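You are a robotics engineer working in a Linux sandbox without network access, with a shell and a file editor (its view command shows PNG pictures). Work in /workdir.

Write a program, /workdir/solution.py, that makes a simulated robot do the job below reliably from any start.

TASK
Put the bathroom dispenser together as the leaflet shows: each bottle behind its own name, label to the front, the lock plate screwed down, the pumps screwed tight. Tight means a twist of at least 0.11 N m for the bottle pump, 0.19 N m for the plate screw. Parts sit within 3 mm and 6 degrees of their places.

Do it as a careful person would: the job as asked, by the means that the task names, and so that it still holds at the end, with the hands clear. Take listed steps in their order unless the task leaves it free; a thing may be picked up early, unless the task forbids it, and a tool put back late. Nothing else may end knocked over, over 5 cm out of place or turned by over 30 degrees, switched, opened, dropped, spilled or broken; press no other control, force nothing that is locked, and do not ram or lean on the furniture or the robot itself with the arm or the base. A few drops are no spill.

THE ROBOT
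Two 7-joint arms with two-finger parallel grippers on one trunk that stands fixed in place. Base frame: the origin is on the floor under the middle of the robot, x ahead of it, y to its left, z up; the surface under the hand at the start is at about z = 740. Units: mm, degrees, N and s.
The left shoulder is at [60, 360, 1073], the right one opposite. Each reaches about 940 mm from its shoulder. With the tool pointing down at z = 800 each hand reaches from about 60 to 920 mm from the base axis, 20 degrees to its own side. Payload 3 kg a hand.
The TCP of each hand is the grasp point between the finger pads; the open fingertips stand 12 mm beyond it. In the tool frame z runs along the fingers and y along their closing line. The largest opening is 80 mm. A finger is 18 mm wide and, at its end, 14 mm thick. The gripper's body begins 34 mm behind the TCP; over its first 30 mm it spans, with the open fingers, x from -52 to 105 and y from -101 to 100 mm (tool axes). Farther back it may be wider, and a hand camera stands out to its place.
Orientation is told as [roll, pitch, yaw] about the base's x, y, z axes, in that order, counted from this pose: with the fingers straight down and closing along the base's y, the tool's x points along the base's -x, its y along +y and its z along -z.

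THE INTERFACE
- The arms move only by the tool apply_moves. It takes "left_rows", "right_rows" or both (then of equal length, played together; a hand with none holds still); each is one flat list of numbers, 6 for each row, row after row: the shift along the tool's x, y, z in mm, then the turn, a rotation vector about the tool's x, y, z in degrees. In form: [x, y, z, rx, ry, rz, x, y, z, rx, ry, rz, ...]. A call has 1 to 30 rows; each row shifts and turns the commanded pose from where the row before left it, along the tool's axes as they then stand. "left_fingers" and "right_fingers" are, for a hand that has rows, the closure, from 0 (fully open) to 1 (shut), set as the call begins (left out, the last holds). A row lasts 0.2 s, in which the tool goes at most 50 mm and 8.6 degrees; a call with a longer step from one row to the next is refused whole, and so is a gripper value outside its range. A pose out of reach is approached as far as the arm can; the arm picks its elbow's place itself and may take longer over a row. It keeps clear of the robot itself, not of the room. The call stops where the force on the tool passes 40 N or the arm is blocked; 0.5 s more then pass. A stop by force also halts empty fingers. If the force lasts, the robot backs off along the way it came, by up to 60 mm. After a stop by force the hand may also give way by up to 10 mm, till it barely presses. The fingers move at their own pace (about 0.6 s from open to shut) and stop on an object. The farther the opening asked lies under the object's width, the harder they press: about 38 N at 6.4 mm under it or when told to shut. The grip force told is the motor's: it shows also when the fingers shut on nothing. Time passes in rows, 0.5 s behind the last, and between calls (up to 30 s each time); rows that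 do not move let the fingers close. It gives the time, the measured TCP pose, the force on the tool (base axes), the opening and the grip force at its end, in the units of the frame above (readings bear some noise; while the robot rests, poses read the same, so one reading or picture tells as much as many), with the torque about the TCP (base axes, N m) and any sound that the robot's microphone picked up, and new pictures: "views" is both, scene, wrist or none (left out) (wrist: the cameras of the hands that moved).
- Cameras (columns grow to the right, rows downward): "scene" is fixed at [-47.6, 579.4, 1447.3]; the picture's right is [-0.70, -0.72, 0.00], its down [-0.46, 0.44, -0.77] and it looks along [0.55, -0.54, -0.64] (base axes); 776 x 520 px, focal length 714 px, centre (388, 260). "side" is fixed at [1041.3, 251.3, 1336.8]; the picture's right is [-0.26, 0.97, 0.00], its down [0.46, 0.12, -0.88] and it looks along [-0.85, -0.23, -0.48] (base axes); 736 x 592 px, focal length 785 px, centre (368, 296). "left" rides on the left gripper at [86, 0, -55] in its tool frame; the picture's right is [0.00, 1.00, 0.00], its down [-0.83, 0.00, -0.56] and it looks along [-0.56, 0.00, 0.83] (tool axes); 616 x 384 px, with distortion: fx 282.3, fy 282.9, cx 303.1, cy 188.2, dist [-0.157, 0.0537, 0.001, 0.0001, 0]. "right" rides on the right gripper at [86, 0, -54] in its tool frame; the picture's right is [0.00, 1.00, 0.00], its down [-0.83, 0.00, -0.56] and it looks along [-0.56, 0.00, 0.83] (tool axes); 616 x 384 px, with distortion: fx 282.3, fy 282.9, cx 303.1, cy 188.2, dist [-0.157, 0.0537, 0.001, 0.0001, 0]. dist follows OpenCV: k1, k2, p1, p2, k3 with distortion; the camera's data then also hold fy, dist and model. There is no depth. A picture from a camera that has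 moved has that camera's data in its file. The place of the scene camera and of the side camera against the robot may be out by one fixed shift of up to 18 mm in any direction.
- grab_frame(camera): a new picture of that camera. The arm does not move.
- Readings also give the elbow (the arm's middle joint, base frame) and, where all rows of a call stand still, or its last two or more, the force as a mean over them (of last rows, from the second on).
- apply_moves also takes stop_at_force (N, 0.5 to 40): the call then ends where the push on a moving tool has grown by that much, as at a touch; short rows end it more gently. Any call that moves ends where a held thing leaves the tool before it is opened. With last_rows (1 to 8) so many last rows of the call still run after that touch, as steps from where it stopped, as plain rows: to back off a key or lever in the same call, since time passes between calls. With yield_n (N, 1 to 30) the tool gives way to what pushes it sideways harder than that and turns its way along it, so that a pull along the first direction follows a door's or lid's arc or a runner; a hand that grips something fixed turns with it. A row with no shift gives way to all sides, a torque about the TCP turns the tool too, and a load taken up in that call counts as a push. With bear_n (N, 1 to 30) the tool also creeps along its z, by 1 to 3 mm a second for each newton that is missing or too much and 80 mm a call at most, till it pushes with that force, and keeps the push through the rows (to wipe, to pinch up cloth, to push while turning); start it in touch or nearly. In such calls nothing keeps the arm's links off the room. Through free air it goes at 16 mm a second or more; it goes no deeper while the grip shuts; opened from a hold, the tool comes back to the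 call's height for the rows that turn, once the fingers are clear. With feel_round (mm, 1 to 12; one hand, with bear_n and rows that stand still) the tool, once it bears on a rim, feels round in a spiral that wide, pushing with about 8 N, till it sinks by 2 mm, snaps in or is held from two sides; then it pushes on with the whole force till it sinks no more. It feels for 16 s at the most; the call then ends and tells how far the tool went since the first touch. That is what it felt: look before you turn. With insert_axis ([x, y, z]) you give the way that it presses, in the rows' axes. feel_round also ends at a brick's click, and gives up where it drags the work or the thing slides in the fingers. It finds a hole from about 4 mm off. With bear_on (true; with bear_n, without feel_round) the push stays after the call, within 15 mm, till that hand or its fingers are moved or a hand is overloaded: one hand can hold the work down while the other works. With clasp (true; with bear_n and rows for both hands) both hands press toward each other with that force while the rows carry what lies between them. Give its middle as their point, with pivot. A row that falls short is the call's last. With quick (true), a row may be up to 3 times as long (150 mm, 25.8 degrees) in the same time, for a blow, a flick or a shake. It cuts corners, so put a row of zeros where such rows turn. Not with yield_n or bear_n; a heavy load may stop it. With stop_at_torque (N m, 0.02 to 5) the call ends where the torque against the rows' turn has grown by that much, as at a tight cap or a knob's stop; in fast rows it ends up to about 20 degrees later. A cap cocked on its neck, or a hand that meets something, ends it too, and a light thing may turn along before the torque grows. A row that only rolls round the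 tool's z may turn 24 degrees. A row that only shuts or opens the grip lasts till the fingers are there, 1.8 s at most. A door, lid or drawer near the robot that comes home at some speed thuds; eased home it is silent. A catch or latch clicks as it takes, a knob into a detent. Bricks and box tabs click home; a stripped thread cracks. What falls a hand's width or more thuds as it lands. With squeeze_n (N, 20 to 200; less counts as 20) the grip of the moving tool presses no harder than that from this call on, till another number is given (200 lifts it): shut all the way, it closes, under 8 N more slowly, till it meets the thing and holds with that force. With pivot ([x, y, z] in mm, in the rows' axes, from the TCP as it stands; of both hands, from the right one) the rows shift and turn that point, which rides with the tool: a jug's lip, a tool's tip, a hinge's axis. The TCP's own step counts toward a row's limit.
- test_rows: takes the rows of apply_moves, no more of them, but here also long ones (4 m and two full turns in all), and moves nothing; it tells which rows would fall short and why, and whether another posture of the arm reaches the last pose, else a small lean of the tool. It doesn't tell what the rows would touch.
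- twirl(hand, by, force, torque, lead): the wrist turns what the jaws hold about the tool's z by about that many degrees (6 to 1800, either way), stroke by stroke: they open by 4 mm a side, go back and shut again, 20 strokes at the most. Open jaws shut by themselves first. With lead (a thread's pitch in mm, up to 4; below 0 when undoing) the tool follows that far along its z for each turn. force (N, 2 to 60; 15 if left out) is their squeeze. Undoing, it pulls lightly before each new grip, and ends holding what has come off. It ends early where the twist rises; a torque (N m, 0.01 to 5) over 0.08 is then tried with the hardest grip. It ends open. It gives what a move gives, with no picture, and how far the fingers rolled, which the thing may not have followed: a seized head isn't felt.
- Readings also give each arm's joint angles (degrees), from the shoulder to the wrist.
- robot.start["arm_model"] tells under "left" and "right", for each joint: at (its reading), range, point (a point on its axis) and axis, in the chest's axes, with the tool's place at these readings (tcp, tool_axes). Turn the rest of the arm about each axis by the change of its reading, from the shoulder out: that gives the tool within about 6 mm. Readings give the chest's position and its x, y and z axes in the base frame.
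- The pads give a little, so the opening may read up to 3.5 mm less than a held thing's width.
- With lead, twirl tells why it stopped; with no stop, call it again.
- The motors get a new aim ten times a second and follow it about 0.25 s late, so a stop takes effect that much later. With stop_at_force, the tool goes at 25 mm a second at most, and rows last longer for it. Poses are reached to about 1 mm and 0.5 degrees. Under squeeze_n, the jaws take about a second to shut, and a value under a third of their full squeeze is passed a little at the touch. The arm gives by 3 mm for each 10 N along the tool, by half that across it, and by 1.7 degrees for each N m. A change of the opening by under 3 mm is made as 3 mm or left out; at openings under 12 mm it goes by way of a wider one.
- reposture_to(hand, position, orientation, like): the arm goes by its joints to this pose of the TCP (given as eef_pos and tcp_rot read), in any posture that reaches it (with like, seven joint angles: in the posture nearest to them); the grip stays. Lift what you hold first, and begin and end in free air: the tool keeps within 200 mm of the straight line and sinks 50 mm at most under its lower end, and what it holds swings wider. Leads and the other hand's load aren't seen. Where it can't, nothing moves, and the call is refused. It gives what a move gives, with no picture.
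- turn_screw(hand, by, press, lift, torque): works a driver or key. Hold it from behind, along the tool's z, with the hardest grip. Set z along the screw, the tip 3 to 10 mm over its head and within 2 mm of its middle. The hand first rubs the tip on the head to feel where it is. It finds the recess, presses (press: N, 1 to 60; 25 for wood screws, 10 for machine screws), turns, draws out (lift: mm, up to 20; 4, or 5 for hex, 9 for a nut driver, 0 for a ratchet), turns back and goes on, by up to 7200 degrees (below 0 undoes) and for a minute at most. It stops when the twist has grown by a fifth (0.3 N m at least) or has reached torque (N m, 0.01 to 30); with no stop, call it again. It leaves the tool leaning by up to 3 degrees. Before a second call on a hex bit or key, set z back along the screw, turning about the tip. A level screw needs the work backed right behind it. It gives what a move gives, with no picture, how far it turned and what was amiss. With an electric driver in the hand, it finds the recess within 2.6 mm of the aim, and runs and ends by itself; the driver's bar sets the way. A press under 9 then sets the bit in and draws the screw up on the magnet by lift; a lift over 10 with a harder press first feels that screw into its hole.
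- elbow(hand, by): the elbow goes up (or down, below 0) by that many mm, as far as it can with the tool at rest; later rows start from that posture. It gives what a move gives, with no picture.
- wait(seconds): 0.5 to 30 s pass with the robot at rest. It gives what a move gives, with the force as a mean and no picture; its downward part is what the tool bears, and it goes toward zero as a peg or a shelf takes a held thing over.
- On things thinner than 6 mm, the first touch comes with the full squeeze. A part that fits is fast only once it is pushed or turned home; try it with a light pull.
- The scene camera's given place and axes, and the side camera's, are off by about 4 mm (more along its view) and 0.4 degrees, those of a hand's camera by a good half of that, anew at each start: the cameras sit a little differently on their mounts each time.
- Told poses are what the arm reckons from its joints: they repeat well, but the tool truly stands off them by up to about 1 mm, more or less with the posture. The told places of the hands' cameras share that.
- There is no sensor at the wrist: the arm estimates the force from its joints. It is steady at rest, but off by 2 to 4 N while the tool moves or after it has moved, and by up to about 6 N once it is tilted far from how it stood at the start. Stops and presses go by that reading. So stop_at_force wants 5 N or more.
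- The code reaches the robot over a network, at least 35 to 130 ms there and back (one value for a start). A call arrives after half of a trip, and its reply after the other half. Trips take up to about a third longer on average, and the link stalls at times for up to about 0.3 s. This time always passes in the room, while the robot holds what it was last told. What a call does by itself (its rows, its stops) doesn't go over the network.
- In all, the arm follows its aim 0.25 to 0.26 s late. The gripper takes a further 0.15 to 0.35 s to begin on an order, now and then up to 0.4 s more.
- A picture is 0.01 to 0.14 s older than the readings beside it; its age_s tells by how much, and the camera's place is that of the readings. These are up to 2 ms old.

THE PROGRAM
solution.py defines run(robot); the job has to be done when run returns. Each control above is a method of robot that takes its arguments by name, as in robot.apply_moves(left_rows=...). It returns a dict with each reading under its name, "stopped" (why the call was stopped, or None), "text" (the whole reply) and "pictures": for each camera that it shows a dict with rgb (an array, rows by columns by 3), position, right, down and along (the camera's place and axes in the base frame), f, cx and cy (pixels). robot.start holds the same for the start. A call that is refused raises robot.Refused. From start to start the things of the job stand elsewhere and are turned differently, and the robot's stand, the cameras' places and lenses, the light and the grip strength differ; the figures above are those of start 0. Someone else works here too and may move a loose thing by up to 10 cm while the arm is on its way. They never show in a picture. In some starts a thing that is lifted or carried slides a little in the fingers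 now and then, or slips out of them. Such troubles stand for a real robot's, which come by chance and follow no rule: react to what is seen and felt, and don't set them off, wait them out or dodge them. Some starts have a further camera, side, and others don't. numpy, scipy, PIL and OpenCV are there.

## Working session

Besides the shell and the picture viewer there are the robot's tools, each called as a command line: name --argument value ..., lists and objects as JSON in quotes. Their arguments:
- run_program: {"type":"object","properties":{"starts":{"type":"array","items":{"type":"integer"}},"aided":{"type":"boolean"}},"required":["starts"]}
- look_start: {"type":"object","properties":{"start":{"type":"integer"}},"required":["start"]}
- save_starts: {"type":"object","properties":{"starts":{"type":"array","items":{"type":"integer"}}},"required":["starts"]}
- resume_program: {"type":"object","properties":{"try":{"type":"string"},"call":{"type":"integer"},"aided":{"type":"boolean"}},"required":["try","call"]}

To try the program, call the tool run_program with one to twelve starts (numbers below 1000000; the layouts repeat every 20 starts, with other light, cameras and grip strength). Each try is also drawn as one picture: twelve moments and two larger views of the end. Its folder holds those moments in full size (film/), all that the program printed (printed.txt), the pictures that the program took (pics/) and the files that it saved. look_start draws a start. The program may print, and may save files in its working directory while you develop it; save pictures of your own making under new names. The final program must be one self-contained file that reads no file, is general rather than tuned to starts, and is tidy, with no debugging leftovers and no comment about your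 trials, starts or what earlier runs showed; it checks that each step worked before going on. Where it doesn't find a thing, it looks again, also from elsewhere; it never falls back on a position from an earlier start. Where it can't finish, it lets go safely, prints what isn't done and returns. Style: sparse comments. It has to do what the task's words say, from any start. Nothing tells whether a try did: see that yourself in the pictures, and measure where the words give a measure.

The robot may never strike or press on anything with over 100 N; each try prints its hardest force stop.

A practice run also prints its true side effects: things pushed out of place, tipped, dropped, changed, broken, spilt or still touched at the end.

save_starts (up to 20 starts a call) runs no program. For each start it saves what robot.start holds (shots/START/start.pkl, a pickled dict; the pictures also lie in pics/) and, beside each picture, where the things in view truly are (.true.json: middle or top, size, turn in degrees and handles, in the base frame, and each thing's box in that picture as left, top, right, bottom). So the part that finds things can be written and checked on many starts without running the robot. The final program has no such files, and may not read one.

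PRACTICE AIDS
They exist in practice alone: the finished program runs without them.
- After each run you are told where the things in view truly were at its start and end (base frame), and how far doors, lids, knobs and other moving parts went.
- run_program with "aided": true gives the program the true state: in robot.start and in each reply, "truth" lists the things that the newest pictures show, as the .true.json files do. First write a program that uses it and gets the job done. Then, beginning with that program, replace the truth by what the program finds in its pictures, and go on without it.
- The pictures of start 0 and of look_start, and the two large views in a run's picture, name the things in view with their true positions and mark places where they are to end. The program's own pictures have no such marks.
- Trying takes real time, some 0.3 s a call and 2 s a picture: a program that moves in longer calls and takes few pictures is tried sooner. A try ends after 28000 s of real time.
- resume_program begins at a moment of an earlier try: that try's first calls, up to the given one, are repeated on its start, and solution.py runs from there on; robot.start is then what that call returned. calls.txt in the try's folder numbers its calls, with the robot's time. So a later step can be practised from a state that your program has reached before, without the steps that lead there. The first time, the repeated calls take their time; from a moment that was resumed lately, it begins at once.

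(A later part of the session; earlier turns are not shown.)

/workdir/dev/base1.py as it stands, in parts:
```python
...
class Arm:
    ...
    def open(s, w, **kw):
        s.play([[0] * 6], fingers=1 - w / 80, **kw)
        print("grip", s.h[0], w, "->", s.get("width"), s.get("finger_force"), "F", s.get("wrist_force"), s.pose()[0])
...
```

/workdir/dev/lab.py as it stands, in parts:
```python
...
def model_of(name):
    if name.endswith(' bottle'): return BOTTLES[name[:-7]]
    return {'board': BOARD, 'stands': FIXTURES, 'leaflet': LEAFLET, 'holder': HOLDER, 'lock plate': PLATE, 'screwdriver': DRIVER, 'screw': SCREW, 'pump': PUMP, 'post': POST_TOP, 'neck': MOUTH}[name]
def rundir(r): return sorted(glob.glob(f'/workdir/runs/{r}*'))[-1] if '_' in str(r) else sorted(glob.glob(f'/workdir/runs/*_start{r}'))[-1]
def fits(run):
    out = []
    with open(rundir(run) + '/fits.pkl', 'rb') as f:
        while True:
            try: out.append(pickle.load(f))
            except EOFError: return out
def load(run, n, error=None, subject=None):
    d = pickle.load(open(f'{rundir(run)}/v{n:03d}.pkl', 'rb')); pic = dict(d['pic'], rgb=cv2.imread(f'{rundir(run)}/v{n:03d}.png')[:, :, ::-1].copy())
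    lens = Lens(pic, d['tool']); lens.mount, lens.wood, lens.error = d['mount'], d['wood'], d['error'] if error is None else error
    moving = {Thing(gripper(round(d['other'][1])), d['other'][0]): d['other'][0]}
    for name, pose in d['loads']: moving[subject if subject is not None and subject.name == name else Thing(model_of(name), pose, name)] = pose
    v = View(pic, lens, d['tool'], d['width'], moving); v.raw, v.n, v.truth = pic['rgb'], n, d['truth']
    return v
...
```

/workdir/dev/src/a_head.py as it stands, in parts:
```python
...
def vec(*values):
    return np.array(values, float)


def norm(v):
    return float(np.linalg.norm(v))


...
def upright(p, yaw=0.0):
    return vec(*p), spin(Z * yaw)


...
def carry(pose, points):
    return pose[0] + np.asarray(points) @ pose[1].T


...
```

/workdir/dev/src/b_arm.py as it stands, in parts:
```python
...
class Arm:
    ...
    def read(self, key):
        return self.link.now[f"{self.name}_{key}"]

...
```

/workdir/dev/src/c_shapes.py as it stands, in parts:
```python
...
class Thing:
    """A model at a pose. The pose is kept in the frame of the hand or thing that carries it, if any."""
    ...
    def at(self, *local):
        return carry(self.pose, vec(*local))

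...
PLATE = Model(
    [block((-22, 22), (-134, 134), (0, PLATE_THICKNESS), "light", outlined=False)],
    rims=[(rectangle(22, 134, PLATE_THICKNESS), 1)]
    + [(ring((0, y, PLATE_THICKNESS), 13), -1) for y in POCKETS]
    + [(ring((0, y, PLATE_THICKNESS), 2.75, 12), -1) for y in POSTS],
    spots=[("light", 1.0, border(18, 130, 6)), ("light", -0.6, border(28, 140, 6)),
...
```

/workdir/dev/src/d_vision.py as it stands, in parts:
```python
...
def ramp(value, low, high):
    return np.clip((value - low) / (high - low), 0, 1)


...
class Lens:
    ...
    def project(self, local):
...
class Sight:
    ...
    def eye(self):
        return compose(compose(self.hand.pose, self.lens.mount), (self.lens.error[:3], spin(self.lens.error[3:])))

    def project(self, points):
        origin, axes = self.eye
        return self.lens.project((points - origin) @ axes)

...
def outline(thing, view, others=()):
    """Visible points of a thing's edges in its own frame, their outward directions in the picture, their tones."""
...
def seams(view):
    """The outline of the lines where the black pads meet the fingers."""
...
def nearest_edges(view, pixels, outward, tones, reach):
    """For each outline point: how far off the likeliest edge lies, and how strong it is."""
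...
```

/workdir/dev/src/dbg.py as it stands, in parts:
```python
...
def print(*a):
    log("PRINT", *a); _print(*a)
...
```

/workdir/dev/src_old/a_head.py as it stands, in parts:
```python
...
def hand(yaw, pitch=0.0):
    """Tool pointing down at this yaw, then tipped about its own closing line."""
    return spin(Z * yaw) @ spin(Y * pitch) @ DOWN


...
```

View /workdir/viz/m1.png

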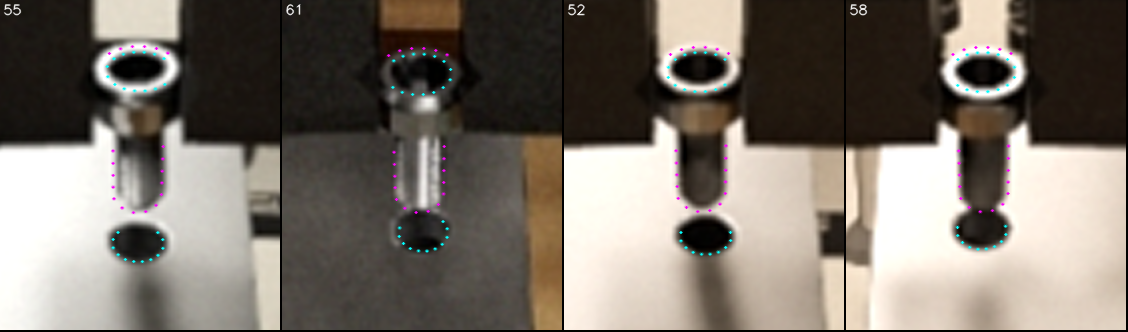

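```bash
cd /workdir && cat > dev/t8.py <<'E'
exec(open('/workdir/dev/lab.py').read())
from scipy.optimize import least_squares
CEN={1:(428,-100),5:(478,0),6:(478,50),9:(528,-100)}
for run in sorted(glob.glob('/workdir/runs/021_*')+glob.glob('/workdir/runs/023_*')):
  run=run.split('/')[-1]; F=fits(run); B=vec(*CEN[int(run[-2:])%20],750)
  for arm in ('right','left'):
    items=[]
    for f in F:
        if f['name']=='lock plate' and not f['held'] and f['after'][0][2]<800 and f['match']>.5:
            for n in f['views']:
                if n not in [i[0].n for i in items] and pickle.load(open(f'{rundir(run)}/v{n:03d}.pkl','rb'))['arm']==arm:
                    v=load(run,n); items.append((v,Thing(PLATE,upright(B+(-20,0,12))),[Thing(model_of(k),p) for k,p in f['others']])); err=f['error']
    if len(items)<5: continue
    lens=items[0][0].lens; lens.error=err.copy()
    for v,_,_ in items: v.lens=lens
    def seam():
        out=[]
        for v,_,_ in items:
            p,o,t=seams(v); w=carry(v.hand.pose,p); off,s=nearest_edges(v,v.project(w),o,t,3); off=off*np.linalg.norm(w-v.eye[0],axis=1)/282
            out.append([np.median(off[a:a+16]) for a in (0,16,32,48)])
        return np.median(out,0)
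    before=seam(); at=lambda: [lens.project((carry(items[0][0].hand.pose,vec(0,0,z))-items[0][0].eye[0])@items[0][0].eye[1]) for z in (15,)][0]; px0=at()
    for reach in (4,3,2,2):
        P=[]
        for v,t,o in items:
            p,out,tone=outline(t,v,o); w=carry(t.pose,p); px=v.project(w); z=np.clip(170/np.linalg.norm(w-v.eye[0],axis=1,keepdims=True),1,3); off,s=nearest_edges(v,px,out*z,tone,reach); P.append((v,w,out/z,px+off[:,None]*out*z,ramp(s,.02,.1)))
        def res(x):
            lens.error=x[:6]; return np.concatenate([((v.project(w+vec(x[6],x[7],x[8]))-e)*o).sum(1)*k for v,w,o,e,k in P]+[x[6:]*3])
        r=least_squares(res,np.concatenate([lens.error,np.zeros(3)]),loss='cauchy',f_scale=.5); res(r.x)
    print(run,arm,len(items),'diff',r.x[:6]-err,'shift',r.x[6:],'seams',before,seam(),'px@tip',at()-px0)
E
python3 dev/t8.py
```

```text
021_start21 right 7 diff [ 0.03 -1.33  1.78 -0.09  0.01 -0.04] shift [-0.17 -0.53 -2.17] seams [-0.01 -0.03 -0.04 -0.03] [ 0.17  0.21 -0.14  0.07] px@tip [-0.2   4.36]
021_start25 right 6 diff [-0.21  0.06  0.73  0.05  0.03  0.13] shift [0.59 0.29 0.01] seams [-0.03 -0.01 -0.09 -0.01] [-0.63 -0.62 -0.04 -0.52] px@tip [0.57 0.68]
021_start26 right 6 diff [ 0.   -0.43  1.48  0.02  0.01 -0.06] shift [ 0.34 -0.13 -0.82] seams [ 0.01 -0.02 -0.06 -0.03] [-1.22 -0.13 -0.4  -0.22] px@tip [-0.13  2.22]
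021_start29 right 7 diff [-0.68 -2.27  2.7  -0.15  0.12  0.02] shift [ 0.78 -0.36 -2.66] seams [-0.01  0.   -0.07 -0.03] [-0.35 -0.23  0.61 -0.36] px@tip [1.49 7.66]
023_start25 right 6 diff [-0.33  0.16  0.92  0.07  0.06  0.04] shift [0.52 0.29 0.05] seams [-0.03 -0.02 -0.09 -0.03] [-0.72 -0.69 -0.18 -0.62] px@tip [0.57 0.68]
023_start26 right 6 diff [-0.09  0.05  0.98  0.06  0.02 -0.05] shift [ 0.39 -0.03 -0.29] seams [ 0.01 -0.02 -0.07 -0.03] [-0.75 -0.76 -0.39 -0.34] px@tip [0.03 0.87]
```

```bash
cd /workdir; ls dev dev/src; wc -l dev/src/*.py; cat dev/mk.sh; cat dev/src/a_head.py dev/src/b_arm.py
```

```text
dev:
base0.py
base1.py
e1.py
e10.py
e11.py
e12.py
e13.py
e14.py
e15.py
e16.py
e2.py
e3.py
e4.py
e5.py
e6.py
e7.py
e8.py
e9.py
ed.py
k1.py
kin.py
lab.py
mk.sh
mock.py
mont.py
show.py
src
src_old
src_v2
t1.py
t10.py
t11.py
t2.py
t3.py
t4.py
t5.py
t6.py
t7.py
t8.py
t9.py
tune.py
vt.py

dev/src:
a_head.py
b_arm.py
c_shapes.py
d_vision.py
dbg.py
e_hands.py
f_finder.py
g_job.py
   97 dev/src/a_head.py
  181 dev/src/b_arm.py
  273 dev/src/c_shapes.py
  290 dev/src/d_vision.py
   77 dev/src/dbg.py
  287 dev/src/e_hands.py
  190 dev/src/f_finder.py
  327 dev/src/g_job.py
 1722 total
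#!/bin/bash
# builds solution.py: sources, then the given extra files
cd /workdir; cat dev/src/[a-z]_*.py "$@" > solution.py; python3 -m py_compile solution.py && wc -l solution.py
"""Assembles the bathroom dispenser with two arms, guided by the hand cameras.

Lengths are in mm, angles in degrees. A pose is a pair (position, rotation matrix).
"""
import itertools
from collections import namedtuple
from functools import cached_property, lru_cache

import cv2
import numpy as np
from scipy.spatial import ConvexHull
from scipy.spatial.transform import Rotation

X, Y, Z = np.eye(3)
DOWN = np.diag([-1.0, 1.0, -1.0])
STILL = [0.0] * 6


class Trouble(Exception):
    """A step did not go as planned."""


def vec(*values):
    return np.array(values, float)


def norm(v):
    return float(np.linalg.norm(v))


def unit(v):
    return v / np.linalg.norm(v, axis=-1, keepdims=True)


def wrap(angle, period=360.0):
    return (angle + period / 2) % period - period / 2


def spin(rotvec):
    return Rotation.from_rotvec(rotvec, degrees=True).as_matrix()


def rotvec_of(R):
    return Rotation.from_matrix(R).as_rotvec(degrees=True)


def heading(v):
    return float(np.degrees(np.arctan2(v[1], v[0])))


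def at_height(p, z):
    return vec(p[0], p[1], z)


def swing_between(a, b):
    """Rotation vector of the least turn that takes direction a to b."""
    axis = np.cross(a, b)
    return axis / max(norm(axis), 1e-9) * np.degrees(np.arctan2(norm(axis), a @ b))


def pointing(yaw, pitch=0.0):
    """Tool pointing down at this yaw, then tipped about its own closing line."""
    return spin(Z * yaw) @ spin(Y * pitch) @ DOWN


def swing_twist(R):
    swing = swing_between(-Z, R[:, 2])
    return swing, heading((spin(-swing) @ R @ DOWN)[:, 0])


def upright(p, yaw=0.0):
    return vec(*p), spin(Z * yaw)


def compose(a, b):
    return a[0] + a[1] @ b[0], a[1] @ b[1]


def inverse(a):
    return -a[1].T @ a[0], a[1].T


def carry(pose, points):
    return pose[0] + np.asarray(points) @ pose[1].T


def raised(pose, height):
    return pose[0] + Z * height, pose[1]


def lattice(xs, ys, zs):
    return np.array(list(itertools.product(*map(np.atleast_1d, (xs, ys, zs)))), float)


def ring(centre, radius, n=24):
    angle = np.arange(n) * 2 * np.pi / n
    return vec(*centre) + radius * np.column_stack([np.cos(angle), np.sin(angle), np.zeros(n)])


# ---------------------------------------------------------------- motion

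class Chain:
    """Kinematics of one arm, for many poses at once."""

    def __init__(self, model, chest):
        self.at = np.radians(model["at"])
        self.low, self.high = np.radians(model["range"]).T
        self.point = np.array(model["point"]) + chest
        self.axis = unit(np.array(model["axis"]))
        self.tcp = np.array(model["tcp"]) + chest
        self.tool = Rotation.from_matrix(np.array(model["tool_axes"]).T).as_matrix()

    def forward(self, q):
        R, t = np.tile(np.eye(3), (len(q), 1, 1)), np.zeros((len(q), 3))
        points, axes = [], []
        for j in range(7):
            points.append(R @ self.point[j] + t)
            axes.append(R @ self.axis[j])
            R = R @ Rotation.from_rotvec((q[:, j] - self.at[j])[:, None] * self.axis[j]).as_matrix()
            t = points[-1] - R @ self.point[j]
        return R @ self.tcp + t, R @ self.tool, np.stack(points, 1), np.stack(axes, 1)

    def solve(self, p, R, seed, steps=30):
        """Joint angles near the seed, their least distance from a limit (-1 if none), the elbows."""
        q = np.radians(seed)
        for _ in range(steps):
            tip, tool, points, axes = self.forward(q)
            error = np.hstack([(p - tip) / 300, Rotation.from_matrix(R @ tool.transpose(0, 2, 1)).as_rotvec()])
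            J = np.concatenate([np.cross(axes, tip[:, None] - points) / 300, axes], 2)
            step = (J @ np.linalg.solve(J.transpose(0, 2, 1) @ J + 1e-3 * np.eye(6), error[..., None]))[..., 0]
            step *= np.minimum(1, 0.5 / (np.abs(step).max(1, keepdims=True) + 1e-9))
            q = np.clip(q + step, self.low, self.high)
        room = np.degrees(np.minimum(q - self.low, self.high - q).min(1))
        return np.degrees(q), np.where(np.linalg.norm(error, axis=1) < 0.004, room, -1), points[:, 3]


class Arm:
    WRIST_MID = -45.0

    def __init__(self, link, name):
        self.link, self.name = link, name
        self.side = 1 if name == "left" else -1
        self.chain = Chain(link.now["arm_model"][name], vec(*link.now["chest position"]))
        self.shoulder = self.chain.point[0]
        self.aim = self.pose
        self.aim_known = True

    def read(self, key):
        return self.link.now[f"{self.name}_{key}"]

    @property
    def pose(self):
        R = Rotation.from_euler("xyz", self.read("tcp_rot"), degrees=True).as_matrix() @ DOWN
        return vec(*self.read("eef_pos")), R

    @property
    def width(self):
        return self.read("width")

    def bearing(self, p, R):
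        return heading(p - 207 * R[:, 2] - self.shoulder)

    def wrist_angle(self, p, R, near=WRIST_MID):
        """Rough angle of the last joint at this pose, with the elbow up."""
        return near + wrap(self.side * (swing_twist(R)[1] - self.bearing(p, R)) - near)

    def yaw_for(self, p, wrist):
        return heading(p - self.shoulder) + self.side * wrist

    def seed(self, p, R):
        return [-self.side * self.bearing(p, R), 5, 0, 115, 0, 60, self.wrist_angle(p, R)]

    def room(self, poses):
        """How far the joints stay from their limits at each pose; -1 if out of reach."""
        p, R = (np.array(v) for v in zip(*poses))
        return self.chain.solve(p, R, np.array([self.seed(*pose) for pose in poses]))[1]

    def path(self, start, goal, wrist, step, turn):
        """Poses along a straight line, turning the way that the wrist has room for."""
        (p0, R0), (p1, R1) = start, goal
        (s0, t0), (s1, t1) = swing_twist(R0), swing_twist(R1)
        twist = wrap(t1 - t0)
        if abs(twist) > 25:
            change = self.wrist_angle(p1, R1) - self.wrist_angle(p0, R0, wrist)
            change = self.side * change + wrap(self.bearing(p1, R1) - self.bearing(p0, R0))
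            twist = change + wrap(twist - change)
        n = max(1, int(np.ceil(max(norm(p1 - p0) / step, norm([twist, *(s1 - s0)]) / turn))))
        while True:
            poses = [(p0 + f * (p1 - p0), spin(s0 + f * (s1 - s0)) @ pointing(t0 + f * twist)) for f in np.arange(n + 1) / n]
            if max(norm(rotvec_of(a[1].T @ b[1])) for a, b in zip(poses, poses[1:])) <= turn + 0.01:
                return poses, wrist + self.side * twist
            n += 1

    def rows(self, goals, step=45.0, turn=8.4):
        rows, pose, wrist = [], self.aim, self.read("joint angles")[6]
        for goal in goals:
            poses, wrist = self.path(pose, goal, wrist, step, turn)
            if rows:
                rows.append(STILL)
            rows += [[*(a[1].T @ (b[0] - a[0])), *rotvec_of(a[1].T @ b[1])] for a, b in zip(poses, poses[1:])]
            pose = goal
        return rows

    def play(self, rows, opening=None, **options):
        """Runs rows and keeps track of the commanded pose. Returns why they were stopped, or None."""
        if opening is not None:
            options[f"{self.name}_fingers"] = float(np.clip(1 - opening / 80, 0, 1))
        pivot = vec(*options.get("pivot", (0, 0, 0)))
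        if "pivot" in options:
            options["pivot"] = pivot.tolist()
        for i in range(0, len(rows), 30):
            batch = rows[i:i + 30]
            reply = self.link.call("apply_moves", **{f"{self.name}_rows": [float(v) for r in batch for v in r]}, **options)
            p, R = self.aim
            for row in batch:
                turned = R @ spin(row[3:])
                p, R = p + R @ (vec(*row[:3]) + pivot) - turned @ pivot, turned
            self.aim = p, R
            short = "out of reach" in reply["text"]
            if reply["stopped"] or short or "bear_n" in options:
                self.aim, self.aim_known = self.pose, False
            if reply["stopped"] or short:
                return reply["stopped"] or "out of reach"
        return None

    def go(self, *goals, step=45.0, turn=8.4, rest=0, **options):
        """Moves through free air."""
        why = self.play(self.rows(goals, step, turn) + [STILL] * rest, **options)
        if why:
            raise Trouble(f"the {self.name} arm was stopped: {why}")
        (p, R), (true_p, true_R) = self.aim, self.pose
        share = 0.3 if self.aim_known else 1.0
        self.aim = p + share * (true_p - p), R @ spin(share * rotvec_of(R.T @ true_R))
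        self.aim_known = True

    def shift(self, by, **options):
        self.go((self.aim[0] + by, self.aim[1]), **options)

    def settle(self, pose, local=(0, 0, 0), tolerance=0.45):
        """Repeats the move to a pose till this point of the tool is where it should be."""
        for _ in range(4):
            self.go(pose, step=10.0)
            error = carry(pose, local) - carry(self.pose, local)
            if norm(error[:2]) < tolerance and abs(error[2]) < 2 * tolerance:
                break

    def sink(self, pose, force=10.0, step=5.0):
        """Moves gently to a pose. Returns whether it touched something on the way."""
        return bool(self.play(self.rows([pose], step, 2.0), stop_at_force=force))

    def grip(self, opening, squeeze=None):
        self.play([STILL], opening, **({"squeeze_n": squeeze} if squeeze else {}))
        return self.width

    def roll(self, angle, step=23.0, **options):
        n = int(np.ceil(abs(angle) / step))
        return self.play([[0, 0, 0, 0, 0, angle / n]] * n, **options)

    def unwind(self, p, R):
        """Goes to a pose in free air with the elbow up."""
        q, room, _ = self.chain.solve(p[None], R[None], np.array([self.seed(p, R)]))
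        angles = Rotation.from_matrix(R @ DOWN).as_euler("xyz", degrees=True)
        self.link.call("reposture_to", hand=self.name, position=p.tolist(), orientation=angles.tolist(), like=q[0].tolist())
        self.aim, self.aim_known = self.pose, False


class Link:
    """The robot's controls, and the latest readings."""

    def __init__(self, robot):
        self.robot, self.now = robot, robot.start

    def call(self, control, **arguments):
        try:
            self.now = getattr(self.robot, control)(**arguments)
        except self.robot.Refused as refusal:
            raise Trouble(f"{control} was refused: {refusal}")
        return self.now
```

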